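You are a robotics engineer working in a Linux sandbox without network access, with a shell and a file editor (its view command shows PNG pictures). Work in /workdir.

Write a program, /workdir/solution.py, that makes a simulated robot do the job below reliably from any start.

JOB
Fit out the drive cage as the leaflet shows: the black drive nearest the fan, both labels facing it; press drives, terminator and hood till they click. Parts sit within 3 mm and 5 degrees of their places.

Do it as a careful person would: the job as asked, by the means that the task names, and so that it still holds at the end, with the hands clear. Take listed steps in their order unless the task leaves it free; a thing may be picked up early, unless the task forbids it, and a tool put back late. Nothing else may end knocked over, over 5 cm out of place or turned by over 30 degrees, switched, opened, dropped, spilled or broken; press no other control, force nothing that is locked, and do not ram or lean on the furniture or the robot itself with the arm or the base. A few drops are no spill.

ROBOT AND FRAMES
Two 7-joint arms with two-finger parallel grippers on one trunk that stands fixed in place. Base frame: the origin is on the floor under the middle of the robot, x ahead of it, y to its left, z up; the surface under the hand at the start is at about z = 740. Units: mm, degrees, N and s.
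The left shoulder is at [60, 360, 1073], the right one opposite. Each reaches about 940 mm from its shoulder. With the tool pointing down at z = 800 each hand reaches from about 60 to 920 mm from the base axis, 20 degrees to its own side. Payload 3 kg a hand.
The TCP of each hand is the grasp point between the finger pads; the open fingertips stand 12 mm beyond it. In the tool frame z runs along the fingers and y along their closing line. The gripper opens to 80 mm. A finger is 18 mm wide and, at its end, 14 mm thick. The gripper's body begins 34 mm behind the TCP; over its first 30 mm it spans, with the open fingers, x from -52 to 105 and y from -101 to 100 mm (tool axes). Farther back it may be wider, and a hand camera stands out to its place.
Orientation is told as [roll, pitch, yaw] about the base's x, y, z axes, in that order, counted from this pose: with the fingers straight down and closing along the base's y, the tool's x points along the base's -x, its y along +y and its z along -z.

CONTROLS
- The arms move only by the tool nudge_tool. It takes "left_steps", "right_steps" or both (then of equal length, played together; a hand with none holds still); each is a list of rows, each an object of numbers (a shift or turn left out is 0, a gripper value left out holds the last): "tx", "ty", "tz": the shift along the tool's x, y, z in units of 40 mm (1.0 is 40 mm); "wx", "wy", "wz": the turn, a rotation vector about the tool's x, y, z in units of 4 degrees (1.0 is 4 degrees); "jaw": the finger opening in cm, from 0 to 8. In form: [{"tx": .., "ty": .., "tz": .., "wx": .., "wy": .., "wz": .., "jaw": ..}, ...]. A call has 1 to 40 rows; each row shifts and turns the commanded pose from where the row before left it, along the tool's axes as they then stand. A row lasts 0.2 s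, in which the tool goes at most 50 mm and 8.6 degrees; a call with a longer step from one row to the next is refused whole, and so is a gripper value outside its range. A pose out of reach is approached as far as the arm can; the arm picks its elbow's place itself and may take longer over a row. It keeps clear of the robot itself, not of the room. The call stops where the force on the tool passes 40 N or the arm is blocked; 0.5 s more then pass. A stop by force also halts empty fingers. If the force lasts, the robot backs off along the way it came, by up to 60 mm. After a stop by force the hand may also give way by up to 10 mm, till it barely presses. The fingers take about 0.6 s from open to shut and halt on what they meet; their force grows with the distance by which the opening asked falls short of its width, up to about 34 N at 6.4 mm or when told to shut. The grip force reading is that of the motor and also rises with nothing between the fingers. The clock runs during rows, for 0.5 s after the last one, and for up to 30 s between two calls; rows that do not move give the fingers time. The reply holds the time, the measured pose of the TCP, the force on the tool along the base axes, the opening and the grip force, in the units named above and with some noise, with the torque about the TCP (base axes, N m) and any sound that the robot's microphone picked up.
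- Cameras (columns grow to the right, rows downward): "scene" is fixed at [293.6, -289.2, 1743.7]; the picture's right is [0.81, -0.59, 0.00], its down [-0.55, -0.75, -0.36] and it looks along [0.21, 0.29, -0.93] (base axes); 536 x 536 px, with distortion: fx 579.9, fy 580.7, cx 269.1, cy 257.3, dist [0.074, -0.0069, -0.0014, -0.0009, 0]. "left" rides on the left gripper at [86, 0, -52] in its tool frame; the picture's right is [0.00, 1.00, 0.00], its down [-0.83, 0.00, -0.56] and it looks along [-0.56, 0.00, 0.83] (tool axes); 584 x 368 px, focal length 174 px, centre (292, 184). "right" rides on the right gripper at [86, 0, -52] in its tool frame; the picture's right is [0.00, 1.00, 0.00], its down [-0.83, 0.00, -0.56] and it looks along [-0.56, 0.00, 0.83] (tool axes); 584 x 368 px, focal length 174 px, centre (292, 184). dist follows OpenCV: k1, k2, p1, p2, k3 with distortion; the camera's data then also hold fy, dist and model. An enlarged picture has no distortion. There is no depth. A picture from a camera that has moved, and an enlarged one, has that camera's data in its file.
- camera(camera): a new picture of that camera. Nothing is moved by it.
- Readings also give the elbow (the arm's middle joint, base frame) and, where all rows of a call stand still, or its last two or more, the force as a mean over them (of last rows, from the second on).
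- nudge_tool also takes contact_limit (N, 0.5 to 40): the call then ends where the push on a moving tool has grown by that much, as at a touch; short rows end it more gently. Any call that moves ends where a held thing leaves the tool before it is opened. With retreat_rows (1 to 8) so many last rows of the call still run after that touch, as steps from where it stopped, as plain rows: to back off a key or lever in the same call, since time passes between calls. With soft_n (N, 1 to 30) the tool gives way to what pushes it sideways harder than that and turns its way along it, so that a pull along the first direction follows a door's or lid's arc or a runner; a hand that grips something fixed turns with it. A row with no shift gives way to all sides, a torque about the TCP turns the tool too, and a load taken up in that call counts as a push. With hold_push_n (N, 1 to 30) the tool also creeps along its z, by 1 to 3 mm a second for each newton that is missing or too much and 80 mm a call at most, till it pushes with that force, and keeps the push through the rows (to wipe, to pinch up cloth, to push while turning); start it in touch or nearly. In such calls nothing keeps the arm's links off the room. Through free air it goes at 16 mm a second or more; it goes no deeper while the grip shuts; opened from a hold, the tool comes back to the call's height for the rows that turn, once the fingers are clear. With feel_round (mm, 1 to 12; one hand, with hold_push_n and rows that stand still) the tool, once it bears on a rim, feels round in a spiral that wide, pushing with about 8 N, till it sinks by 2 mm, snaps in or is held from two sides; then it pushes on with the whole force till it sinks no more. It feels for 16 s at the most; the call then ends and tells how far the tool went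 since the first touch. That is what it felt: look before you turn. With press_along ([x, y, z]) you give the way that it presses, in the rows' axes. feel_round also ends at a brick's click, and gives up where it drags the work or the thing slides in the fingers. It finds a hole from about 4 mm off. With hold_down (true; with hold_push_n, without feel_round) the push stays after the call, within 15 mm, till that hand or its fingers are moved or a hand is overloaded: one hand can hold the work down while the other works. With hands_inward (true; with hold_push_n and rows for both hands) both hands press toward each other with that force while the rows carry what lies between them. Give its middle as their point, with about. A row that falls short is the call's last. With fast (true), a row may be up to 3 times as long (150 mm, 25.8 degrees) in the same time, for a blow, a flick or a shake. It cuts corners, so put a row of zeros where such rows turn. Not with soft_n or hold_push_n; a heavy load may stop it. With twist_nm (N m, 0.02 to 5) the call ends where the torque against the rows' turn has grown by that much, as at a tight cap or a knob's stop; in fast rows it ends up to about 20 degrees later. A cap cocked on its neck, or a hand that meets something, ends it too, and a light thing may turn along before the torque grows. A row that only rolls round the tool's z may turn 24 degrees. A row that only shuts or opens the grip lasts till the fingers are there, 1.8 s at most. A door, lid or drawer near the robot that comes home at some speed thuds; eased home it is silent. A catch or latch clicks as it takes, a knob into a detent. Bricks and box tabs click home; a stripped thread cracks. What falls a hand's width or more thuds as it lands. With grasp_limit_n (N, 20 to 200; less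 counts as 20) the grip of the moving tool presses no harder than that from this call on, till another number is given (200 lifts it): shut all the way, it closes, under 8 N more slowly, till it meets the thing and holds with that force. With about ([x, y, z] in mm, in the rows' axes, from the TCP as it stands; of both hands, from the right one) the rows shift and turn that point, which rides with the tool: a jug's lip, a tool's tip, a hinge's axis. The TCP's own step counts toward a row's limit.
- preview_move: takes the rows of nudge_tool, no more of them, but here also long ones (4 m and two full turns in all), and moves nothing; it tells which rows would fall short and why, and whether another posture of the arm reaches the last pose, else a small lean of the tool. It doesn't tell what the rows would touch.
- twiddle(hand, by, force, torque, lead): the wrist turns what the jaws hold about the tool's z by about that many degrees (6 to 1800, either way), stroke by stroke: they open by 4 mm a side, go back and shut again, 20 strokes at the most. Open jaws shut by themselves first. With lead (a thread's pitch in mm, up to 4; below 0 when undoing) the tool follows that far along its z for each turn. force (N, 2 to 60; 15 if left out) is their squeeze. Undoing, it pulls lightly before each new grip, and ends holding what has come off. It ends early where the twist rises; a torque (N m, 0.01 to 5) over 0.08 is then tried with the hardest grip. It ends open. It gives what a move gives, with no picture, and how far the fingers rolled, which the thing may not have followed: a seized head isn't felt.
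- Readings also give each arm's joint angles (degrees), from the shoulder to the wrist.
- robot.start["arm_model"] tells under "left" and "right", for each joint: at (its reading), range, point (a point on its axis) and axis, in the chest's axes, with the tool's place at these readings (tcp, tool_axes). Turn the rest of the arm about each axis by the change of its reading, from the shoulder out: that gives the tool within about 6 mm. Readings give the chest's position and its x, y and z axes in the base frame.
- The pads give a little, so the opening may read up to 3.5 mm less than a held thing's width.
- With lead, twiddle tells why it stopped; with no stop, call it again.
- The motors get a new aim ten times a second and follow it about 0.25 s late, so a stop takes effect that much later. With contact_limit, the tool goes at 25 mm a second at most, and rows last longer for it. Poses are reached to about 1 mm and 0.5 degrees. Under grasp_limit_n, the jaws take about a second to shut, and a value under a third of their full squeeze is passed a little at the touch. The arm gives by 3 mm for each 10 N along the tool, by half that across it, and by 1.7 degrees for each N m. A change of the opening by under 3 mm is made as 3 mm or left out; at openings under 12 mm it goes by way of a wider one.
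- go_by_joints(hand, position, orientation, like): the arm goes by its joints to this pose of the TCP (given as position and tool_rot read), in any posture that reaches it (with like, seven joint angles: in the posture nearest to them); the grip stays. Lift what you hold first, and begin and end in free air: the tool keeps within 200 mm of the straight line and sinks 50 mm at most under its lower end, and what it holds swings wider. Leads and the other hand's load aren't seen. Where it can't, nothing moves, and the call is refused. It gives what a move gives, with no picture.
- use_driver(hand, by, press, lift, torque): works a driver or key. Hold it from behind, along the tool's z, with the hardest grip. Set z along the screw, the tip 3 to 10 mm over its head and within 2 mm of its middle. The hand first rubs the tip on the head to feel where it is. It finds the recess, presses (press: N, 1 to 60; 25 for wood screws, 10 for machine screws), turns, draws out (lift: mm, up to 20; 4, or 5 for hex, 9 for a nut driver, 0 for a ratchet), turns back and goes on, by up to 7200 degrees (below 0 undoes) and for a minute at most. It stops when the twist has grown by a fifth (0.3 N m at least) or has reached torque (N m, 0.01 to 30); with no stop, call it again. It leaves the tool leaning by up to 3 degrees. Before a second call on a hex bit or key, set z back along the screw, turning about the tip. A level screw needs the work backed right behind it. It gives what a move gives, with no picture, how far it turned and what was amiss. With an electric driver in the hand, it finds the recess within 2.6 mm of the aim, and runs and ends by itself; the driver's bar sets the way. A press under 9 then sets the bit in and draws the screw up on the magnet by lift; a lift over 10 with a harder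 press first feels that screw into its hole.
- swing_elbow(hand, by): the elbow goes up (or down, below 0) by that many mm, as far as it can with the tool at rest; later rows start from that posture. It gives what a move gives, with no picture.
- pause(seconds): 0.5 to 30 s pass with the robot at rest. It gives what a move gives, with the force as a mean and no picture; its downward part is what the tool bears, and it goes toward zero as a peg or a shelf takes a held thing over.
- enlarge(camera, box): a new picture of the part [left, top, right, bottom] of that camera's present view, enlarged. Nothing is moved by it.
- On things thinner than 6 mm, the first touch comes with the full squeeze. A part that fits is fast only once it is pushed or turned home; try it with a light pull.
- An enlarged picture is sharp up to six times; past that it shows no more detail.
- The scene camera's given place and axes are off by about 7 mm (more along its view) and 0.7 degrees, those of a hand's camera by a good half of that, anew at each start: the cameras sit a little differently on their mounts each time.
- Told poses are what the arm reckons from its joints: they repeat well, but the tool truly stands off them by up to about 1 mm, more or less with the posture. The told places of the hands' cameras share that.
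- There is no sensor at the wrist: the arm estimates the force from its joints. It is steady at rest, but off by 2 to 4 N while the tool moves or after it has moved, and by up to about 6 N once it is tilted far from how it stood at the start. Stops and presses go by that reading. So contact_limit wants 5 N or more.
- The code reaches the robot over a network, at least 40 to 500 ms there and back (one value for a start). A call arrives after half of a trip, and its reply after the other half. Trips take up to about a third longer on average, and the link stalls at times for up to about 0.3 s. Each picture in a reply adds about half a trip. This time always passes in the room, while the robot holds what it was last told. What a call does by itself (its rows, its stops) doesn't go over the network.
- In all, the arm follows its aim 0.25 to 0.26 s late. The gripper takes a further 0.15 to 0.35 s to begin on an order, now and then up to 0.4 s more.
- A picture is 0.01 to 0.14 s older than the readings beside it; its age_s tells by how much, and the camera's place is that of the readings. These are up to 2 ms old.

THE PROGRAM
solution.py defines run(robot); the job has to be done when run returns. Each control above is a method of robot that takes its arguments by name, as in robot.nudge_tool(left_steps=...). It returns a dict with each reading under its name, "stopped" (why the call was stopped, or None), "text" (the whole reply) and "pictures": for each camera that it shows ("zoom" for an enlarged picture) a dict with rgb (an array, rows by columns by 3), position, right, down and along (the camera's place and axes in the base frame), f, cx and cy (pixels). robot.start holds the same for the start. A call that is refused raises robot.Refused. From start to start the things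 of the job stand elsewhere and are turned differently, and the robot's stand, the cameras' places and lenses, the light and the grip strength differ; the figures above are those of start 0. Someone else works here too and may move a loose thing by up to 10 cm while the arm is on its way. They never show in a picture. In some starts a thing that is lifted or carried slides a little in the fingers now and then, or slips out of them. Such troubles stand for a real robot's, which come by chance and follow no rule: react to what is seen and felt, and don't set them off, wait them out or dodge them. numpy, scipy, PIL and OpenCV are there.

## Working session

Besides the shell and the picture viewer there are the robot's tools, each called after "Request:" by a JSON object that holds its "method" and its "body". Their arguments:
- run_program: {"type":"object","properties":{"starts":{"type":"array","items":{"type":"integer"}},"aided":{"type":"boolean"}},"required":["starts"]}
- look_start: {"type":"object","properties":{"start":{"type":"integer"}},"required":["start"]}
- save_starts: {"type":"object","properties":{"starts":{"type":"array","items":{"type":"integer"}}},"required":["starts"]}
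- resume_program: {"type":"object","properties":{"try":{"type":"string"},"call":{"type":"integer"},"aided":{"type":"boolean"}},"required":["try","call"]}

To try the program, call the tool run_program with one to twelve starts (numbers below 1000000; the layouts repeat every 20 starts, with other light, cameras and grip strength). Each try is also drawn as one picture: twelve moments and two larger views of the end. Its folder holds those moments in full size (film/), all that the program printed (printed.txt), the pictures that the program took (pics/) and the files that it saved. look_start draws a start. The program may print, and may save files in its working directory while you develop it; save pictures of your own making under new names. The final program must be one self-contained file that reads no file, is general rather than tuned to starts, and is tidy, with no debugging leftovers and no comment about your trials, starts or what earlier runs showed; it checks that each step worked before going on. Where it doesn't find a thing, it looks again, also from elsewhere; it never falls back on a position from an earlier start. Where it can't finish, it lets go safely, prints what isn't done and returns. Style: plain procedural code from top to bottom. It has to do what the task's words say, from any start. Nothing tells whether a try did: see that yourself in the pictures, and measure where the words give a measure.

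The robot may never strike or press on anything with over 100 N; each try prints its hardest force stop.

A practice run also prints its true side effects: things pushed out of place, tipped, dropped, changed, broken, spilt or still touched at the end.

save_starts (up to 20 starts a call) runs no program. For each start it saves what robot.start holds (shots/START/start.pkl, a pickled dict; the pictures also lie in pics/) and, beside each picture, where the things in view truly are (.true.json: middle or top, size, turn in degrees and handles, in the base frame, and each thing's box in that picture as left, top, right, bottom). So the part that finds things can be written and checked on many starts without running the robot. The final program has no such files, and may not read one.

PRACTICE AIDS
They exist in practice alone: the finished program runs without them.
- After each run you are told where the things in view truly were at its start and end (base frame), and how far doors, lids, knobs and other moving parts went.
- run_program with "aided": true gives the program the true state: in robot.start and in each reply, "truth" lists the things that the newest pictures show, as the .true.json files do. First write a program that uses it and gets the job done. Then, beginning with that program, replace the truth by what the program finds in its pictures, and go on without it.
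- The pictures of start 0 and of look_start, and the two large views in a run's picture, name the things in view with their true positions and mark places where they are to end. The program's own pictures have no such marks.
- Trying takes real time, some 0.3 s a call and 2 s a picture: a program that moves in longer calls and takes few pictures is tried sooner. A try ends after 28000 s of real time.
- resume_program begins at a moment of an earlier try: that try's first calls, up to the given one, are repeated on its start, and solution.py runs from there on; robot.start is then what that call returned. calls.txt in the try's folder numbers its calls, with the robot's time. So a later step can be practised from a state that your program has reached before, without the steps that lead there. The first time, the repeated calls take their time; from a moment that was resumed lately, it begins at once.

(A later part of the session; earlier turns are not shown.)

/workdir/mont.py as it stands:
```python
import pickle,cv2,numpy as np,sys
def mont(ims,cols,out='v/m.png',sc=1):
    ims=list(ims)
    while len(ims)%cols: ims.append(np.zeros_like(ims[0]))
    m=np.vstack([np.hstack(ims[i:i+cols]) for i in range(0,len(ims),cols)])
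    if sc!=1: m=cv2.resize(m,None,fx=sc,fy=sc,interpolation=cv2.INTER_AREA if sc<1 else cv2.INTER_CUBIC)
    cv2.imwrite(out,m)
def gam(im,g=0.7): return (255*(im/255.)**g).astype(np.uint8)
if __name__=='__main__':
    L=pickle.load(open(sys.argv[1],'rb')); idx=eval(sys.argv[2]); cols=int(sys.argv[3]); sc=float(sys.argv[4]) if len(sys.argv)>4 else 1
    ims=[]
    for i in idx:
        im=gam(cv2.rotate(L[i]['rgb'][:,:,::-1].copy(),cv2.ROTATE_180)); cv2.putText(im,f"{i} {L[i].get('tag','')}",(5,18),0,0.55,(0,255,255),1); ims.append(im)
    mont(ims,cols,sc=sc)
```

```bash
cd /workdir && head -c 29000 p4_plan.py
```

```text
# -------------------------------------------------------------------------------------------- looking

# The share of its edges that has to show for a thing to count as seen: anywhere, where it is expected, and at least.
SURE, FAIR, FAINT = .5, .45, .42


def look(hand, points=None):
    """A picture from the hand's camera, enlarged to these points."""
    arm = ARMS[hand]
    zoom, middle = 1, arm["size"] / 2
    if points is not None:
        lens = dict(pose=tool(hand) @ arm["camera"] @ arm["mount"], f=arm["lens"]["f"],
                    centre=np.array([arm["lens"]["cx"], arm["lens"]["cy"]]))
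        pixels = np.clip(project(lens, points), 0, arm["size"])
        zoom = np.clip((arm["size"] / (np.ptp(pixels, axis=0) + 16)).min(), 1, 5)
        middle = (pixels.min(0) + pixels.max(0)) / 2
    if zoom < 1.1:
        shot = call("camera", camera=hand)["pictures"][hand]
    else:
        half = arm["size"] / zoom / 2
        middle = np.clip(middle, half, arm["size"] - half)
        shot = call("enlarge", camera=hand, box=np.r_[middle - half, middle + half].tolist())["pictures"]["zoom"]
    screen = [(solid(hand_blocks(max(NOW[hand + "_width"], 0), 2)), tool(hand))]
    picture = prepare(dict(shot, rgb=shot["rgb"] * arm["balance"]), camera_pose(shot) @ arm["mount"], screen)
    return dict(picture, clarity=arm["clarity"])


def scene_without(*names):
    """The shapes and poses of all other things, those in the hands too."""
    held = {arm["held"]: tool(hand) @ arm["grip"] for hand, arm in ARMS.items() if arm["held"]}
    return [(shape_of(name), pose) for name, pose in {**WORLD, **held}.items() if name not in names]


def besides(name):
    return {other: pose for other, pose in WORLD.items() if other != name}


def riders(base):
    return [name for name in WORLD if BASE.get(name) == base]


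def shift_base(base, pose):
    """Note a new pose of the cage or a holder; the parts on it go along."""
    for name in riders(base):
        WORLD[name] = standing(pose) @ inv(standing(WORLD[base])) @ WORLD[name]
    WORLD[base] = pose


def viewpoint(hand, target, span, yaw=0, pitch=0):
    """A tool pose above all things with the target `span` from the camera, clear of the fingers in the picture."""
    x, y, _ = target - ARMS[hand]["shoulder"]
    pose = frame(angles=(0, pitch, np.degrees(np.arctan2(y, x)) + yaw)) @ DOWN
    pose = frame(target - carry(pose, ARMS[hand]["camera"][:3, 3] + span * np.array([-.35, 0, .94]))) @ pose
    pose[1, 3] = max(pose[1, 3], NOW["wall"] + 150)
    return within_reach(hand, aloft(pose, load_of(hand)), 690)


def best_match(shape, guesses, picture, scene, spread):
    fits = [fit(shape, guess, [picture], scene, spread) for guess in guesses]
    return max(fits, key=lambda result: result[1], default=(None, 0))


def refine(name, guess, picture, spreads, axes=None):
    """Fit a thing within ever wider doubts; a wider one counts only if it explains the picture clearly better."""
    fits = [fit(shape_of(name), guess, [picture], scene_without(name), spread, axes) for spread in spreads]
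    return fits[np.argmax([share - .05 * np.sqrt(rank) for rank, (_, share) in enumerate(fits)])]


def cuts(name, pose):
    """How many edge points have to cut into the table or another thing if a part lies at about this pose."""
    shape, counts = shape_of(name), []
    near = [(other, place) for other, place in scene_without(name)
            if distance(other, carry(inv(place) @ pose, shape["points"][::5])).min() < 15]
    if any(other is shape and np.linalg.norm(carry(place - pose, middle_of(shape))) < 14 for other, place in near):
        return len(shape["points"])
    for shift in ((0, 0, 3), (2, 0, 3), (-2, 0, 3), (0, 2, 3), (0, -2, 3)):
        moved = frame(shift) @ pose
        counts.append((carry(moved, shape["points"])[:, 2] < TABLE - 3).sum())
        for other, place in near:
            counts[-1] += (distance(other, carry(inv(place) @ moved, shape["points"])) < -.3).sum()
            counts[-1] += (distance(shape, carry(inv(moved) @ place, other["points"])) < -.3).sum()
        if counts[-1] < 4:
            break
    return min(counts)


def in_view(name, pose, picture):
    """Whether other things hide less than half of a part."""
    shown, whole = (edges_in(picture, shape_of(name), pose, scene)[4].sum() for scene in (scene_without(name), []))
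    return shown > whole / 2


def discover(hand, base, around, load):
    """Find the cage or a holder, with this load of parts, round a spot, from one standpoint after another."""
    shape = joined([(SHAPES[base], np.eye(4))] + [(shape_of(name), place) for name, place in load.items()])
    for shift, yaw in (((0, 0), 0), ((-40, 120), -25), ((-40, -120), 25), ((80, 0), 0)):
        spot = np.r_[np.add(around[:2], shift), TABLE]
        travel(hand, viewpoint(hand, spot, 480, yaw), 80)
        scene, picture = scene_without(*WORLD), look(hand)
        guesses = search(shape, TABLE, picture, spot, 280, 6)
        pose, share = best_match(shape, guesses, picture, scene, (5, 5, 5, .6, .6, 2))
        if share > FAINT:
            pose, share = fit(shape, pose, [look(hand, carry(pose, shape["points"]))], scene, (3, 3, 3, .6, .6, 1))
            if share > SURE:
                return standing(pose)
    raise Trouble(f"the {base} was not found")


def base_stands(base, picture):
    """Whether the cage or a holder shows about where it was; if so, its pose is brought up to date."""
    spread = (2.5, 2.5, .4, .15, .15, 1)
    pose, share = fit(SHAPES[base], standing(WORLD[base]), [picture], scene_without(base), spread)
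    if share > FAIR:
        shift_base(base, pose)
    return share > FAIR


def find_again(hand, base):
    """Search for the cage or a holder that may have been moved; a loaded hand leaves the cage to the other one."""
    searcher = OTHER[hand] if ARMS[hand]["held"] and base == "cage" else hand
    load = {name: inv(WORLD[base]) @ WORLD[name] for name in riders(base)}
    pose = discover(searcher, base, WORLD[base][:3, 3], load)
    if gap_between(base, pose, WORLD[base]) > 4:
        shift_base(base, pose)


def check_part(hand, name):
    """Look at a part that is about to be taken, and note its pose; it has to be about where it was."""
    before = WORLD[name]
    picture = look(hand, outline(name, before))
    axes = frame(outline(name, before).mean(0))
    seen, share = refine(name, before, picture, [(2, 2, .05, .05, .05, 2), (4, 4, 2, 3, 3, 3)], axes)
    if share > SURE:
        WORLD[name] = seen
    if gap_between(name, before, seen) > 8 if share > SURE else BASE[name]:
        BASE[name] = None
        raise Trouble(f"the {name} is not where it was")


def gap_between(name, first, second):
    return np.linalg.norm(outline(name, first) - outline(name, second), axis=1).max()


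def calibrate(hand):
    """Find how the camera sits on the hand, by the cage as seen from several sides, and how clearly it shows edges."""
    cage, views, shares = WORLD["cage"], [], []
    for yaw, pitch in ((0, 15), (-55, 0), (-35, -30), (0, 0), (35, -30), (55, 0)):
        travel(hand, viewpoint(hand, carry(cage, (10, -20, 90)), 270, yaw, pitch))
        picture = look(hand, carry(cage, SHAPES["cage"]["points"]))
        seen, share = fit(SHAPES["cage"], cage, [picture], scene_without("cage"), (6, 6, 6, 1.5, 1.5, 1.5))
        if share > SURE:
            views.append((picture, seen))
            shares.append(share)
    if len(views) < 4:
        raise Trouble("the cage did not show from enough sides")
    marks = SHAPES["cage"]["points"][::150]

    def misses(x):
        place = cage @ twist(x[6:])
        pixels = [project(picture, carry(seen, marks))
                  - project(dict(picture, pose=picture["pose"] @ twist(x[:6])), carry(place, marks))
                  for picture, seen in views]
        return np.r_[np.ravel(pixels) / 1.5, x[:6] / (4, 4, 6, .6, .6, .6), x[8:11] / (.1, .03, .03)]

    result = least_squares(misses, np.zeros(12), loss="soft_l1")
    if np.sqrt((result.fun[:-9].reshape(len(views), -1) ** 2).mean(1)).max() > 1.3:
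        raise Trouble("the views of the cage do not agree")
    ARMS[hand]["mount"] = ARMS[hand]["mount"] @ twist(result.x[:6])
    ARMS[hand]["clarity"] = min(ARMS[hand]["clarity"] * np.mean(shares) / .7, 1)
    WORLD["cage"] = standing(cage @ twist(result.x[6:]))


def take_stock(hand, holder, around):
    """Find a holder and its parts."""
    stock = STOCK[holder]
    WORLD[holder] = discover(hand, holder, around, {name: place for name, place in stock.items() if name != "hood"})
    for name, place in stock.items():
        WORLD[name], BASE[name] = WORLD[holder] @ place, holder
    travel(hand, viewpoint(hand, carry(WORLD[holder], (0, 0, 70)), 340))
    picture = look(hand, np.concatenate([outline(name, WORLD[name]) for name in (holder, *stock)]))
    for name in stock:
        seen, share = fit(shape_of(name), WORLD[name], [picture], scene_without(name), (2, 2, .05, .05, .05, 2))
        if share < FAINT:
            seek(name)
        else:
            WORLD[name] = seen


def ranked(name, guesses, pictures, doubt):
    """The fitted guesses with their ratings, best first; poses that are hidden, float or cut into things rate low."""
    shape, scene, results = shape_of(name), scene_without(name), []
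    spread = np.repeat((1, 150 / np.linalg.norm(shape["high"] - shape["low"])), 3) * doubt
    for guess in guesses:
        pose, share = fit(shape, guess, pictures, scene, spread)
        shown = sorted(edges_in(picture, shape, pose, scene)[4].sum() / len(shape["points"]) for picture in pictures)
        amiss = min(cuts(name, pose), 60) / 300 + .2 * (cuts(name, raised(pose, -12)) == 0)
        for seat in HINTS.get(name, ())[1:]:
            if (np.abs(outline(name, pose) - outline(name, seat)) < (3, 3, 15)).all():
                amiss = 0
        results.append((pose, share * min(np.sqrt(shown[-1] * shown[-2:][0]) / .06, 1) - amiss))
    return sorted(results, key=lambda result: -result[1])


def resting(name, angles, picture, around, count):
    """Likely poses of a part that rests on the table or a plate, turned by these angles from upright."""
    rest = frame(angles=angles) @ frame(-middle_of(shape_of(name)))
    shape = joined([(shape_of(name), rest)])
    poses = (pose @ rest for pose in search(shape, TABLE + 6 - shape["low"][2], picture, around, 200, 12 * count))
    poses = (pose for pose in poses if cuts(name, pose) < 4 and in_view(name, pose, picture))
    return list(itertools.islice(poses, count))


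def view(target, half, span, yaw, pitch):
    """A picture of the room round a target, from the hand on its side."""
    hand = "left" if target[1] > WORLD["cage"][1, 3] else "right"
    travel(hand, viewpoint(hand, target, span, yaw, pitch), 80)
    return look(hand, target + np.multiply(half, list(itertools.product((-1, 1), repeat=3))))


def inspect(name, pose):
    """Look closely, from three sides, at where a part seems to lie; tells whether it does, and notes its pose."""
    shape, box = shape_of(name), outline(name, pose)
    pictures = [view(box.mean(0), np.ptp(box, axis=0) / 2 + 10, 250, *side) for side in ((0, 20), (-75, -5), (75, -5))]
    pose = ranked(name, [pose] + locate(shape, pictures, scene_without(name), box.mean(0), 50, 2), pictures, 4)[0][0]
    flips = [np.eye(4)] + [frame(middle_of(shape), angles) @ frame(-middle_of(shape)) for angles in 180 * np.eye(3)]
    pose, rating = ranked(name, [pose @ flip for flip in flips], pictures, 2.5)[0]
    if rating > FAINT:
        WORLD[name], HINTS[name] = pose, []
    return rating > FAINT


def last_seen(name):
    return (HINTS.get(name) or [WORLD[name]])[0]


def seek(name):
    """Search for a part round its last place, or below where it slipped out, from more and more sides."""
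    hints, pictures, tried = [*HINTS.get(name, ()), WORLD[name]], [], []
    spot = np.r_[hints[0][:2, 3], TABLE + 30]
    for standpoints in ([(0, 0, 0)], [(0, -65, 0), (0, 65, 0)], [(200, 0, 10), (-200, 0, 10), (0, 0, 35)]):
        for aside, yaw, pitch in standpoints:
            pictures.append(view(spot + (0, aside, 0), (200, 200, 30), 400, yaw, pitch))
        guesses = hints + resting(name, (0, 0, 0), pictures[-1], spot, 8)
        if len(pictures) > 1:
            guesses += locate(shape_of(name), pictures, scene_without(name), spot, 400, 5)
            for angles in ((90, 0, 0), (-90, 0, 0), (0, 90, 0), (0, -90, 0)):
                guesses += resting(name, angles, pictures[-3], spot, 2)
        for pose, rating in ranked(name, guesses, pictures, 4.5)[:len(standpoints)]:
            middle = outline(name, pose).mean(0)
            if rating > (.3 if len(pictures) > 1 else SURE) and all(np.linalg.norm(middle - old) > 12 for old in tried):
                if inspect(name, pose):
                    return
                tried.append(middle)
    raise Trouble(f"the {name} was not found")


# ------------------------------------------------------------------------------------------- planning

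# The usual ways to take each kind of part: the middle of its top, how far below that the fingertips may reach,
# and for each way the yaw of the hand, the width between the pads and a penalty.
HANDLES = {
    "rail": ((-2, 0, 146), 17, ((90, 4, 0), (0, 26.8, 2))),
    "silver drive": ((0, 0, 147), 18, ((0, 26, 0),)),
    "black drive": ((0, 0, 147), 18, ((0, 26, 0),)),
    "fan": ((0, 0, 102), 19, ((90, 29.4, 0),)),
    "filter": ((0, 0, 102), 19, ((90, 29.6, 0),)),
    "terminator": ((0, 0, 30), 22, ((0, 47.4, 0), (90, 16, 0))),
    "hood": ((0, 0, 54), 17, ((0, 11.7, 0), (90, 56.7, 1))),
}
LEDGES = {"fan": [frame((55, y, 9.6)) for y in (-13, -75)],  # where the rail holder can keep a part for the other hand
          "terminator": [frame((x, -50.3, 33.4), (0, 0, yaw)) for x in (52, 66) for yaw in (90, -90)]}
PLAY = 12  # how much wider than a part the fingers stand beside it
PAD = np.array(list(itertools.product(np.linspace(-6.5, 6.5, 4), [0], np.linspace(-3.5, 9.5, 4))))  # its safe middle
WHOLE_PAD = np.array(list(itertools.product(np.linspace(-10, 10, 7), [0], np.linspace(-10, 15, 8))))

# A hold is a way to take a part: the tool's pose on the part as the fingers shut, and once the part has turned to
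# lie flat between the pads; the opening before and the width after; how much deeper the fingers may feel; a penalty.
HOLD = np.dtype([("before", float, (4, 4)), ("after", float, (4, 4)), ("opening", int), ("width", float),
                 ("deeper", float), ("penalty", float)])


def usual_holds(name):
    top, depth, ways = HANDLES[kind(name)]
    holds = []
    for (yaw, width, penalty), flip, pitch in itertools.product(ways, (0, 180), range(-40, 16, 5)):
        lean = np.radians(abs(pitch))
        pose = frame(np.add(top, (0, 0, 12 * np.cos(lean) + 9 * np.sin(lean) - depth)), (0, pitch, yaw + flip)) @ DOWN
        holds.append((pose, pose, round(width + PLAY), width, 0, penalty + (max(pitch, 0) / 14) ** 2))
    return np.array(holds, HOLD)


def faces_between(shape, axes, points):
    """Where lines through the points, along one of the shape's axes, first and last meet it within the jaws' reach."""
    points, reach = points[:, :, None], 33 * axes[:, None, None]
    met = ((points + reach > shape["lows"]) & (points - reach < shape["highs"])).all(3)
    return (np.where(met, (axes @ shape["lows"].T)[:, None], 1e3).min(2),
            np.where(met, (axes @ shape["highs"].T)[:, None], -1e3).max(2))


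def chance_holds(name, place, count=20000):
    """Holds for a part that has fallen, drawn by lot: from any side, on any two opposite faces, square or askew."""
    shape, holds = shape_of(name), np.zeros(count, HOLD)
    closing = np.r_[np.eye(3), -np.eye(3)][LOT.integers(6, size=count)]
    along = unit(np.cross(closing, LOT.normal(size=(count, 3))))
    at = middle_of(shape) + ((shape["high"] - shape["low"]) / 2 + 10) * (2 * LOT.beta(.7, .7, (count, 3)) - 1)
    skew = LOT.uniform(-1, 1, (count, 3)) * (20, 0, 32) * (LOT.random((count, 3)) < .5)
    holds["after"], holds["deeper"] = np.eye(4), 3
    holds["after"][:, :3] = np.stack([np.cross(closing, along), closing, along, at], 2)
    holds["before"] = holds["after"]
    holds["before"][:, :3, :3] = holds["after"][:, :3, :3] @ Rotation.from_rotvec(skew, degrees=True).as_matrix()
    holds["penalty"] = 2 + ((skew / 12) ** 2).sum(1) + np.linalg.norm(at - middle_of(shape), axis=1) / 50
    holds["opening"] = PLAY + .6 * np.linalg.norm(skew, axis=1)
    return roomy(name, place, centred(shape, holds[np.isfinite(leaning(place @ holds["before"]))]))


def centred(shape, holds):
    """The holds at which both pads find a face, each shifted to midway between these faces and rated by them."""
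    axes = np.abs(holds["after"][:, :3, 1])
    first, last = faces_between(shape, axes, carry(holds["after"], WHOLE_PAD))
    width, middle = last.max(1) - first.min(1), (last.max(1) + first.min(1)) / 2
    for pose in ("before", "after"):
        holds[pose][:, :3, 3] += axes * (middle[:, None] - holds[pose][:, :3, 3])
    holds["width"], holds["opening"] = width, 2 * np.round((width + holds["opening"]) / 2)
    aside = (holds["before"] - holds["after"])[:, None, :3, 1] * width[:, None, None] / 2
    ends = [faces_between(shape, axes, carry(holds["before"], PAD) + side * aside) for side in (-1, 1)]
    touch = np.min([(np.abs(last - first - width[:, None]) < 1).sum(1) for first, last in ends], 0)
    foot = inv(holds["after"] @ ARMS["left"]["camera"])[:, :3, 3]
    heft = max((shape["highs"] - shape["lows"]).prod(1).sum() / 1e5, 1)
    holds["penalty"] += 6 * heft / np.sqrt(np.maximum(touch, 1)) + 3 * (np.abs(foot[:, 1]) > .85 * foot[:, 2])
    return holds[(touch > 0) & (width > 2.5) & (holds["opening"] <= 80)]


def roomy(name, place, holds):
    """A quick sieve: the holds at which neither the shutting fingers nor the palm plainly run into something."""
    corners = np.array([(x, y, 13) for x in (-10, 10) for y in (-15, -.01, .01, 15)])
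    tips = carry(holds["before"], corners + holds["opening"][:, None, None] * np.sign(corners) * (0, .5, 0))
    free = carry(place, tips)[..., 2].min(1) > TABLE
    for shape, pose in [(shape_of(name), place)] + scene_without(name):
        points = carry(inv(place) @ pose, shape["points"])
        gaps = distance(shape_of(name), points)
        if gaps.min() < 110:
            some = points[LOT.choice(len(points), 400, p=unit((gaps + 15) ** -1) ** 2)]
            x, y, z = np.moveaxis(carry(inv(holds["before"][free]), some), 2, 0)
            beside = np.abs(y) - holds["opening"][free, None] / 2
            palm = (np.abs(x) < 28) & (np.abs(y) < 105) & (z < -32)
            fingers = ((np.abs(x) < 9.5) & (z < 12.5) & (beside < np.clip(9.5 - .8 * z, 15, 29.5))
                       & (beside > (0 if pose is place else -PLAY / 2)))
            inside = distance(shape, carry(inv(pose) @ place, tips[free].reshape(-1, 3))).reshape(-1, 8) < 0
            free[free] = ~((palm | fingers).any(1) | inside.any(1))
    return holds[free]


def leaning(poses):
    lean = np.degrees(np.arccos(np.clip(-poses[:, 2, 2], -1, 1)))
    return np.where(lean < 66, lean / 30 + (lean / 35) ** 2, np.inf)


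def strain(hand, poses):
    """How awkward each pose is for the arm; infinite where the arm cannot take it."""
    side, (_, wrist, span, (roll, bend, turn)) = ARMS[hand]["side"], posture(hand, poses)
    x, y, _ = (poses[:, :3, 3] - ARMS[hand]["shoulder"]).T
    upright = wrap(45 + side * (heading(poses @ DOWN) - np.degrees(np.arctan2(y, x))))
    spare = 164 - np.maximum(abs(upright), abs(upright + wrap(turn + 45 - upright)))
    apart = np.minimum(side * poses[:, 1, 3], side * wrist[:, 1]) - side * parking(OTHER[hand])[1, 3]
    able = (300 < span) & (span < 706) & (spare > 14) & (apart > 260) & (roll < 95) & (bend > 8)
    excess = np.maximum([(span - 660) / 30, (45 - spare) / 20, (roll - bend) / 25], 0)
    return np.where(able, (excess ** 2).sum(0), np.inf)


def effort(hand, name, place, tools):
    """How awkward it is to hold a part at a place, and above it, with the tool at each of these poses on it."""
    high = raised(place, ceiling() - outline(name, place)[:, 2].min())
    return leaning(place @ tools) + np.maximum(strain(hand, place @ tools), strain(hand, high @ tools))


def way_out(pose):
    """The steepest direction in which open fingers can leave what lies between them."""
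    return unit((0, 0, 1) - pose[:3, 1] * pose[2, 1])


def is_free(hand, name, place, on_part, opening, way=(0, 10, 25)):
    """Whether the open hand has room round a part at this place, and at these distances on its way there."""
    poses = (raised(place @ on_part, by, way_out(place @ on_part)) for by in way)
    return all(clearance(hand, pose, opening, WORLD | {name: place}) > 1.2 for pose in poses)


def room_round(name, pose):
    """The least gap between a part at this pose and the other things."""
    shape = shape_of(name)
    return min(min(distance(other, carry(inv(place) @ pose, shape["points"][::3])).min(),
                   distance(shape, carry(inv(pose) @ place, other["points"][::2])).min())
               for other, place in scene_without(name))


def way_up(name, way):
    """The direction in which to lift a part: straight up, unless a loose part comes clearer at a slant."""
    place, others = WORLD[name], besides(name)

    def room(up):
        path = [raised(place, by, up) for by in (2, 4, 7, 12, 25, 45)]
        return sum(min(room_round(name, pose), clearance(way["hand"], pose @ way["after"], way["opening"], others), 1)
                   for pose in path + [raised(path[-1], 30), raised(path[-1], 80)])

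    slants = [frame(angles=(0, tilt, yaw))[:3, 2] for tilt in (15, 35, 70) for yaw in range(0, 360, 45)]
    slants += [place[:3, 2]] * int(place[2, 2] > .7)
    return max([np.array([0, 0, 1.])] + ([] if BASE[name] else slants), key=room)


def plans(name, start, goals, fallen=False):
    """For each goal to which one hand can bring a part, the easiest way to do so; the easiest goals come first."""
    holds = usual_holds(name)
    for _ in range(40 * fallen):
        if len(holds) < 1500:
            holds = np.r_[holds, chance_holds(name, start)]
    costs = np.array([[effort(hand, name, goal, holds["after"]) for goal in goals] for hand in ARMS])
    costs += [[effort(hand, name, start, holds["before"]) + holds["penalty"]] for hand in ARMS]
    # On the bare table the fingers may land a little before the part does.
    places = [raised(goal, 7 * (outline(name, goal)[:, 2].min() < TABLE + 1)) for goal in goals]
    for _ in range(600):
        side, goal, index = np.unravel_index(costs.argmin(), costs.shape)
        hand, hold = list(ARMS)[side], holds[index]
        if costs.min() == np.inf:
            return
        if not (is_free(hand, name, start, hold["before"], hold["opening"], (0, 10, 25, 45, 70))
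                and clearance(hand, start @ hold["before"], round(hold["width"]), besides(name)) > .5):
            costs[side, :, index] = np.inf
        elif not is_free(hand, name, places[goal], hold["after"], round(hold["width"] + PLAY)):
            costs[side, goal, index] = np.inf
        else:
            yield dict(zip(HOLD.names, hold), hand=hand, goal=goal, cost=costs.min())
            costs[:, goal] = np.inf


def cost_of(name, start, goal):
    return next(plans(name, start, [goal]), dict(cost=100))["cost"]


def pockets(name):
    """The free pockets and ledges of the holders that can take a part, each as the holder and a seat on it."""
    own = [(holder, pose) for holder, stock in STOCK.items() for other, seat in stock.items()
           for pose in (seat, seat @ HALF_TURN) if kind(other) == kind(name)]
    spots = own + [("rail holder", seat) for seat in LEDGES.get(name, ())]
    return [(holder, seat) for holder, seat in spots if cuts(name, WORLD[holder] @ seat) < 4]


def work_area():
    """The lowest and the highest x and y of the part of the table that both hands may use."""
    return (NOW["back"] - 310, NOW["wall"] + 120), (NOW["back"] - 90, WORLD["rail holder"][1, 3] + 290)


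def clearings(name, rests, room):
    """Places on the bare table, with this much room, for a part that is turned from upright by one of these angles."""
    spots = []
    for (x, y), angles in zip(LOT.uniform(*work_area(), (1000, 2)), itertools.cycle(rests)):
        pose = frame((x, y, 0), (0, 0, LOT.uniform(0, 360))) @ frame(angles=angles) @ frame(-middle_of(shape_of(name)))
        pose = raised(pose, TABLE - outline(name, pose)[:, 2].min())
        points = carry(pose, shape_of(name)["points"][::5])
        if all(distance(shape, carry(inv(place), points)).min() > room for shape, place in scene_without(name)):
            spots.append((None, pose))
    return spots[:80]


def route(name, start, goal, stages):
    """The cost of an easy way to a goal, with at most one stop of each stage, the last stage first; its first leg."""
    for way in plans(name, start, [pose_of(goal[0]) @ goal[1]]):
        return way["cost"], way, goal
    for stage, fallen in [(0, False)] * bool(stages) + [(stage, True) for stage in range(len(stages))]:
        stops, options = stages[stage], []
        places = [pose_of(base) @ seat for base, seat in stops]
        for way in itertools.islice(plans(name, start, places, fallen), 15 if stops else 0):
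            cost = way["cost"] + route(name, places[way["goal"]], goal, stages[:stage])[0]
            if cost < np.inf:
                options.append((cost, way, stops[way["goal"]]))
            if len(options) == 5:
                break
        if options:
            return min(options, key=lambda option: option[0])
    return np.inf, None, None


def drags(name):
    """Ways to draw one end of a part to more room: the hand, its pose with the fingertips on that end, the shift."""
    place, shape = WORLD[name], shape_of(name)
    middle, handle = carry(place, [middle_of(shape), HANDLES[kind(name)][0]])
    points, _, normals = skin(shape)
    starts = LOT.choice(carry(place, points + middle_of(shape))[normals @ place[2, :3] > .5], 5000)
    shifts = np.c_[np.clip(starts[:, :2] + LOT.normal(0, 70, (5000, 2)), *work_area()), starts[:, 2]] - starts
    above = starts + shifts + (0, 0, 60)
    room = np.min([distance(other, carry(inv(pose), above)) for other, pose in scene_without(name)], 0)
    costs = np.linalg.norm(shifts, axis=1) / 6 + np.linalg.norm(starts - handle, axis=1) / 2 - np.minimum(room, 160)
    for start, shift in zip(starts[costs.argsort()], shifts[costs.argsort()]):
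        leads = unit(start - middle) @ unit(shift) > .2 and 45 < np.linalg.norm(shift) < 200
        if leads and all(cuts(name, frame(shift * part + (0, 0, 4)) @ place) < 10 for part in (.2, .4, .6)):
            steps = [*np.outer(np.linspace(0, 1, 6), shift), (0, 0, 50)]
            for lean, hand in itertools.product(range(36), ARMS):
                tips = frame(start + (0, 0, lean / 4), LOT.uniform(-1, 1, 3) * (lean, lean, 180)) @ DOWN
                pose = tips @ frame((0, 0, -12))
                path = np.array([frame(step) @ pose for step in steps] + [aloft(pose)])
                if strain(hand, path).max() < 3 and all(clearance(hand, at, 0, besides(name)) > 1.2 for at in path):
                    yield hand, pose, shift
```

```bash
cd /workdir && cat tp4.py | head -40; ls runs/044_start141* | head -20; ls runs/044_start146* | head; grep -n "ranked\|inspect\|seek" runs/044_start141*/printed.txt | head -20; grep -n "ranked\|inspect\|seek" runs/044_start146*/printed.txt | head -20; cat debug.py
```

```text
from main import *
from truth import truth
import pickle,time
class R: pass
def setup(s):
    r=R();r.start=pickle.load(open(f'/workdir/shots/{s}/start.pkl','rb'));wake(r)
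    T={}
    for t in truth(s): T[t['name']]=t
    P=lambda t,z:frame((*t['centre'][:2],z),(0,0,t['yaw']))
    WORLD['cage']=P(T['drive cage'],TABLE)@frame((-25,32,0))
    WORLD['drive holder']=P(T['drive holder'],TABLE)
    WORLD['rail holder']=P(T['rail holder'],TABLE) if 'rail holder' in T else {3:frame((670,290,740),(0,0,-90)),8:frame((601,198,740),(0,0,-99)),12:frame((677,189,740),(0,0,-92))}[s]
    for h,st in STOCK.items():
        for n,p in st.items(): WORLD[n]=WORLD[h]@p;BASE[n]=h
    WORLD['hood']=P(T['cage hood'],749.5)
    if 'fan cassette' in T: WORLD['fan']=P(T['fan cassette'],749.6)
    NOW['wall']=WORLD['drive holder'][1,3]-340;NOW["back"]=max((WORLD["drive holder"][0,3]+WORLD["rail holder"][0,3])/2+200,outline("cage",WORLD["cage"])[:,0].max()+40)
def seats_for():
    rails=[f'rail {i}' for i in(1,2,3,4)]
    costs=np.array([[cost_of(n,WORLD[n],WORLD['cage']@s) for s in RAIL_SEATS] for n in rails])
    return {rails[i]:RAIL_SEATS[j] for i,j in zip(*linear_sum_assignment((costs+1)**2))}|SEATS
if __name__=='__main__':
  import sys
  for s in eval(sys.argv[1]):
    setup(s);out=f'{s:2d} ';t0=time.time()
    for n,seat in seats_for().items():
        g=WORLD['cage']@seat
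        if n=='hood': g=min((g,g@frame(angles=(0,0,180))),key=lambda g:cost_of(n,WORLD[n],g))
        w=next(plans(n,WORLD[n],[g]),None)
        if w is None:
            c,w,st=route(n,WORLD[n],(None,g),[pockets(n)]);out+=f'via{st[0][0],st[1][:2,3].round().tolist()}{c:4.1f} '
        else: out+=f"{w['hand'][0]}{w['cost']:4.1f} "
        WORLD[n]=g
    print(out,round(time.time()-t0),'s',flush=True)
calls.txt
dbg.pkl
film
film.png
log.txt
pics
printed.txt
solution.py
state_113.pkl
state_276.pkl
state_431.pkl
state_58.pkl
state_592.pkl
state_71.pkl
state_752.pkl
state_764.pkl
state_778.pkl
state_85.pkl
calls.txt
dbg.pkl
film
film.png
log.txt
pics
printed.txt
solution.py
state_108.pkl
state_127.pkl


# ================================================================== DEBUG HOOKS (dev builds only)
import builtins, os, pickle, sys, time, traceback, copy
DBG = dict(n=0, calls=0, log=open("log.txt", "w"), fits=[], t0=time.time(), pics={}, mute=0)
np.set_printoptions(precision=2, suppress=True, linewidth=200)
def L(*a):
    builtins.print(f"[{DBG['calls']:3d} {NOW.get('time', 0):5.0f}]", *a, file=DBG["log"], flush=True)
_call, _fit, _look, _run = call, fit, look, run
def call(control, **k):
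    try: r = _call(control, **k)
    except Trouble as e:
        DBG["calls"] += 1; L("REFUSED", e); raise
    DBG["calls"] += 1
    if control == "nudge_tool":
        h = "left" if "left_steps" in k else "right"
        extra = {x: r[x] for x in r if not x.startswith(("left", "right", "chest", "head", "stop")) and x not in ("time", "text", "pictures", "truth")}
        st = r["stopped"] or ""
        st = "TOUCH" if "as much as was asked" in st else "!!" + st[:260] if st else ""
        if st or extra or "hold_push_n" in k:
            L("  nudge", h, len(k[h + "_steps"]), k.get("contact_limit", "push%s" % k["hold_push_n"] if "hold_push_n" in k else ""), "F", r[h + "_force"], "w", r[h + "_width"], "z", r[h + "_position"][2], st, extra or "")
    return r
def look(hand, points=None):
    p = _look(hand, points); DBG["n"] += 1; p["n"] = DBG["n"]
    DBG["pics"][p["n"]] = {k: v for k, v in p.items() if k not in ("slopes", "screen", "tint", "faint", "rgb")} | dict(rgb=cv2.imencode(".png", np.clip(p["rgb"], 0, 255).round().astype(np.uint8))[1], tool=tool(hand), width=NOW[hand + "_width"], hand=hand, truth=NOW.get("truth"), mount=ARMS[hand]["mount"])
    return p
def _name(shape):
    return next((k for k, s in SHAPES.items() if s is shape), "set")
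def fit(shape, guess, pictures, scene, spread, axes=None):
    pose, share = _fit(shape, guess, pictures, scene, spread, axes)
    ax = axes if axes is not None else guess @ frame((shape["low"] + shape["high"]) / 2)
    who = sys._getframe(1).f_code.co_name
    if who == 'refine': who = sys._getframe(2).f_code.co_name
    if not DBG["mute"]:
        L(f"  fit#{len(DBG['fits'])} {who} {_name(shape)} pic{pictures[0].get('n')} f={pictures[0]['f']:.0f} share={share:.2f} d=", untwist(inv(ax) @ pose @ inv(guess) @ ax))
        DBG["fits"].append(dict(name=_name(shape), guess=guess, pose=pose, share=share, pics=[p.get("n") for p in pictures], scene=[(_name(s), p) for s, p in scene], spread=spread, axes=axes, who=who))
    return pose, share
def _trace(fname, show=lambda *a, **k: "", after=None, mute=0):
    f = globals()[fname]
    def g(*a, **k):
        if show is not None: L(fname, show(*a, **k))
        DBG["mute"] += mute
        try: r = f(*a, **k)
        except Trouble as e:
            L("TROUBLE in", fname, e); raise
        finally: DBG["mute"] -= mute
        if after: L(" ", fname, "->", after(r, *a, **k))
        return r
    globals()[fname] = g
def _st(p): return np.r_[p[:3, 3], Rotation.from_matrix(p[:3, :3]).as_euler("xyz", degrees=True)]
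exec(open("/workdir/hooks.py").read())
def run(robot):
    try:
        if os.path.exists("/workdir/RESUME"):
            globals()["robot"] = robot; exec(open("/workdir/RESUME").read(), globals())
        else:
            _run(robot)
    except Exception:
        L(traceback.format_exc()); print(traceback.format_exc()[-400:])
    finally:
        pickle.dump(dict(pics=DBG["pics"], fits=DBG["fits"]), open("dbg.pkl", "wb"))
        L("end real", round(time.time() - DBG["t0"]), "clicks", NOW.get("clicks"), "MB", __import__("resource").getrusage(0).ru_maxrss // 1024)
        print("real s", round(time.time() - DBG["t0"]), "pics", DBG["n"], "clicks", NOW.get("clicks"))
```

```bash
cd /workdir && grep -n "ranked\|inspect\|seek" runs/044_start141*/log.txt | cut -c1-330 | head -14; echo; grep -n "ranked\|inspect\|seek" runs/044_start146*/log.txt | cut -c1-330 | head -14; cat ov.py | head -30
```

```text
21:[ 26    40] seek hood
22:[ 28    42]   ranked -> (9, [(0.8, 'err [-0.08 -0.38 -0.29] tilt 5/6 at [ 557. -'), (0.8, 'err [-0.08 -0.38 -0.29] tilt 5/6 at [ 557. -'), (0.34, 'err [-5.36 26.22 -1.03] tilt 4/6 at [ 552. -'), (0.34, 'err [-5.36 26.23 -1.04] tilt 4/6 at [ 552. -')])
23:[ 34    54]   ranked -> (3, [(0.83, 'err [ 0.15 -1.09  0.21] tilt 6/6 at [ 557. -'), (0.83, 'err [ 0.15 -1.08  0.22] tilt 6/6 at [ 557. -'), (0.8, 'err [ 0.16 -1.08  0.3 ] tilt 6/6 at [ 557. -')])
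24:[ 34    54]   ranked -> (4, [(0.83, 'err [ 0.16 -1.08  0.22] tilt 6/6 at [ 557. -'), (0.83, 'err [ 0.16 -1.08  0.22] tilt 6/6 at [ 557. -'), (0.18, 'err [  3.59  -4.5  -11.44] tilt 172/6 at [ 5'), (0.18, 'err [  3.6   -4.54 -11.51] tilt 172/6 at [ 5')])
25:[ 34    54]   inspect -> True
26:[ 34    54]   seek -> err [ 0.16 -1.08  0.22] tilt 6/6 at [ 557. -289.  775.] zrow [0.07 0.08 0.99]
61:[ 71   124] seek silver drive
62:[ 75   134]   ranked -> (11, [(0.27, 'err [198.89  14.61 -89.96] tilt 2/68 at [884'), (0.22, 'err [  22.5  -125.24  -92.06] tilt 4/68 at ['), (0.22, 'err [  20.04 -119.67  -87.05] tilt 4/68 at ['), (0.19, 'err [  -0.9  -126.73  -88.53] tilt 3/68 at [')])
63:[ 79   144]   ranked -> (18, [(0.67, 'err [-1.12  0.16 -0.47] tilt 67/68 at [684. '), (0.19, 'err [ -37.78  136.23 -111.35] tilt 84/68 at '), (0.18, 'err [-4.31 -3.76 -6.03] tilt 69/68 at [681. '), (0.16, 'err [ -35.   -142.47  -92.19] tilt 1/68 at [')])
64:[ 85   167]   ranked -> (3, [(0.66, 'err [-1.28  0.29 -0.54] tilt 67/68 at [684. '), (0.65, 'err [-1.29  0.29 -0.46] tilt 67/68 at [684. '), (0.04, 'err [ -3.1    7.63 -10.52] tilt 85/68 at [68')])
65:[ 85   167]   ranked -> (4, [(0.66, 'err [-0.99  0.38 -0.09] tilt 68/68 at [684. '), (0.65, 'err [-1.29  0.29 -0.46] tilt 67/68 at [684. '), (0.57, 'err [-5.7   4.69  2.61] tilt 112/68 at [679.'), (0.45, 'err [-5.7   4.66  2.49] tilt 112/68 at [679.')])
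66:[ 85   167]   inspect -> True
67:[ 85   167]   seek -> err [-0.99  0.38 -0.09] tilt 68/68 at [684. -56. 913.] zrow [-0.66 -0.65  0.38]
853:[764  1492] seek black drive

55:[ 58    97] seek silver drive
56:[ 62   108]   ranked -> (11, [(0.69, 'err [-191.96  229.5    55.63] tilt 4/102 at '), (0.5, 'err [-191.73  231.4    56.92] tilt 4/102 at '), (0.49, 'err [-115.61  237.68   40.66] tilt 5/102 at '), (0.32, 'err [ 49.51 154.57  36.03] tilt 11/102 at [7')])
57:[ 68   124]   ranked -> (3, [(-0.01, 'err [-188.19  226.89   55.41] tilt 2/102 at '), (-0.16, 'err [-237.56  278.63   24.7 ] tilt 83/102 at'), (-0.16, 'err [-222.71  267.52   22.37] tilt 85/102 at')])
58:[ 68   124]   ranked -> (4, [(0.02, 'err [-185.43  226.98   49.2 ] tilt 178/102 a'), (0.02, 'err [-183.53  226.65   56.15] tilt 1/102 at '), (0.02, 'err [-188.18  226.85   55.35] tilt 2/102 at '), (-0.0, 'err [-185.44  225.13   56.99] tilt 176/102 a')])
59:[ 68   124]   inspect -> False
60:[ 72   139]   ranked -> (20, [(0.6, 'err [ 1.27 -3.   -2.41] tilt 102/102 at [ 70'), (0.6, 'err [ 0.71 -2.46 -1.53] tilt 102/102 at [ 70'), (0.43, 'err [-196.09  174.79   38.49] tilt 3/102 at '), (0.34, 'err [-196.15  174.29   38.38] tilt 3/102 at ')])
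61:[ 82   171]   ranked -> (3, [(0.5, 'err [-0.98  1.48 -1.67] tilt 101/102 at [ 69'), (0.33, 'err [ 2.68 -4.86  0.37] tilt 95/102 at [ 702'), (0.23, 'err [ 6.87  1.79 15.8 ] tilt 85/102 at [ 706')])
62:[ 82   171]   ranked -> (4, [(0.53, 'err [ 2.71 -4.33 -2.23] tilt 78/102 at [ 702'), (0.51, 'err [-0.83  1.55 -0.67] tilt 102/102 at [ 69'), (0.5, 'err [-1.    1.49 -1.66] tilt 101/102 at [ 69'), (0.44, 'err [ 2.69 -4.34 -2.28] tilt 78/102 at [ 702')])
63:[ 82   171]   inspect -> True
64:[ 82   171]   seek -> err [ 2.71 -4.33 -2.23] tilt 78/102 at [ 702. -243.  783.] zrow [-0.32 -0.93  0.21]
74:[ 89   223] seek silver drive
75:[ 92   230]   ranked -> (9, [(0.66, 'err [-123.53 -148.24   38.15] tilt 9/102 at '), (0.55, 'err [-134.57 -148.55   39.89] tilt 9/102 at '), (0.42, 'err [ 46.   -55.05  29.54] tilt 5/102 at [ 7'), (0.24, 'err [ -87.49 -109.26   29.23] tilt 9/102 at ')])
76:[ 98   242]   ranked -> (3, [(0.1, 'err [-172.06 -193.8     7.81] tilt 105/102 a'), (0.06, 'err [ -82.17 -194.26   18.87] tilt 110/102 a'), (-0.05, 'err [-122.67 -149.89   35.1 ] tilt 10/102 at')])
77:[ 98   242]   ranked -> (4, [(0.13, 'err [-174.68 -194.5     7.94] tilt 75/102 at'), (0.08, 'err [-173.46 -193.94    5.58] tilt 105/102 a'), (0.05, 'err [-173.32 -192.96    6.59] tilt 75/102 at'), (0.04, 'err [-172.26 -193.02    6.78] tilt 104/102 a')])
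"""ov.py run fit-indices cols [scale]: overlay of logged fits"""
import pickle,sys,glob
from main import *
from mont import mont,gam
def load(run):
    d=glob.glob(f'/workdir/runs/{run}*')[0]
    return pickle.load(open(d+'/dbg.pkl','rb'))
def pic(D,n):
    p=D['pics'][n];shot=dict(rgb=cv2.imdecode(p['rgb'],1),f=p['f'],cx=p['centre'][0]+.5,cy=p['centre'][1]+.5)
    return dict(prepare(shot,p['pose'],[(solid(hand_blocks(max(p['width'],0),2)),p['tool'])]),n=n,clarity=p.get('clarity',1))
def scene(F): return [(SHAPES[n],p) for n,p in F['scene']]
def draw(pic,items,sc=1.5,text=''):
    im=cv2.resize(gam(pic['rgb'][:,:,::-1].copy()),None,fx=sc,fy=sc,interpolation=cv2.INTER_CUBIC)
    for shape,pose,scn in items:
        pts,px,n,step,w=edges_in(pic,shape,pose,scn)
        if not len(px): continue
        pl,st=matches(pic,px,n,step,5);ok=(st*np.exp(-.5*(pl/1.2)**2)).max(1)
        for p,o,ww in zip(px,ok,w):
            q=((p+.5)*sc-.5)
            cv2.circle(im,(int(q[0]*16),int(q[1]*16)),int(5+12*ww),(0,255,0) if o>.4 else (255,0,255),-1,cv2.LINE_AA,4)
    im=cv2.rotate(im,cv2.ROTATE_180);cv2.putText(im,text,(5,18),0,0.55,(0,255,255),1);return im
if __name__=='__main__':
    D=load(sys.argv[1]);ims=[];sc=float(sys.argv[4]) if len(sys.argv)>4 else 1.5
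    for g in eval(sys.argv[2]):
        if isinstance(g,str): ims.append(draw(pic(D,int(g)),[],sc,'pic'+g));continue
        Fs=[D['fits'][i] for i in np.atleast_1d(g)]
        for n in Fs[0]['pics']:
            ims.append(draw(pic(D,n),[(SHAPES[F['name']],F['pose'],scene(F)) for F in Fs if F['name']!='set'],sc,f"{g} pic{n} "+' '.join(f"{F['name']} {F['share']:.2f}" for F in Fs)))
    mont(ims,int(sys.argv[3]))
```

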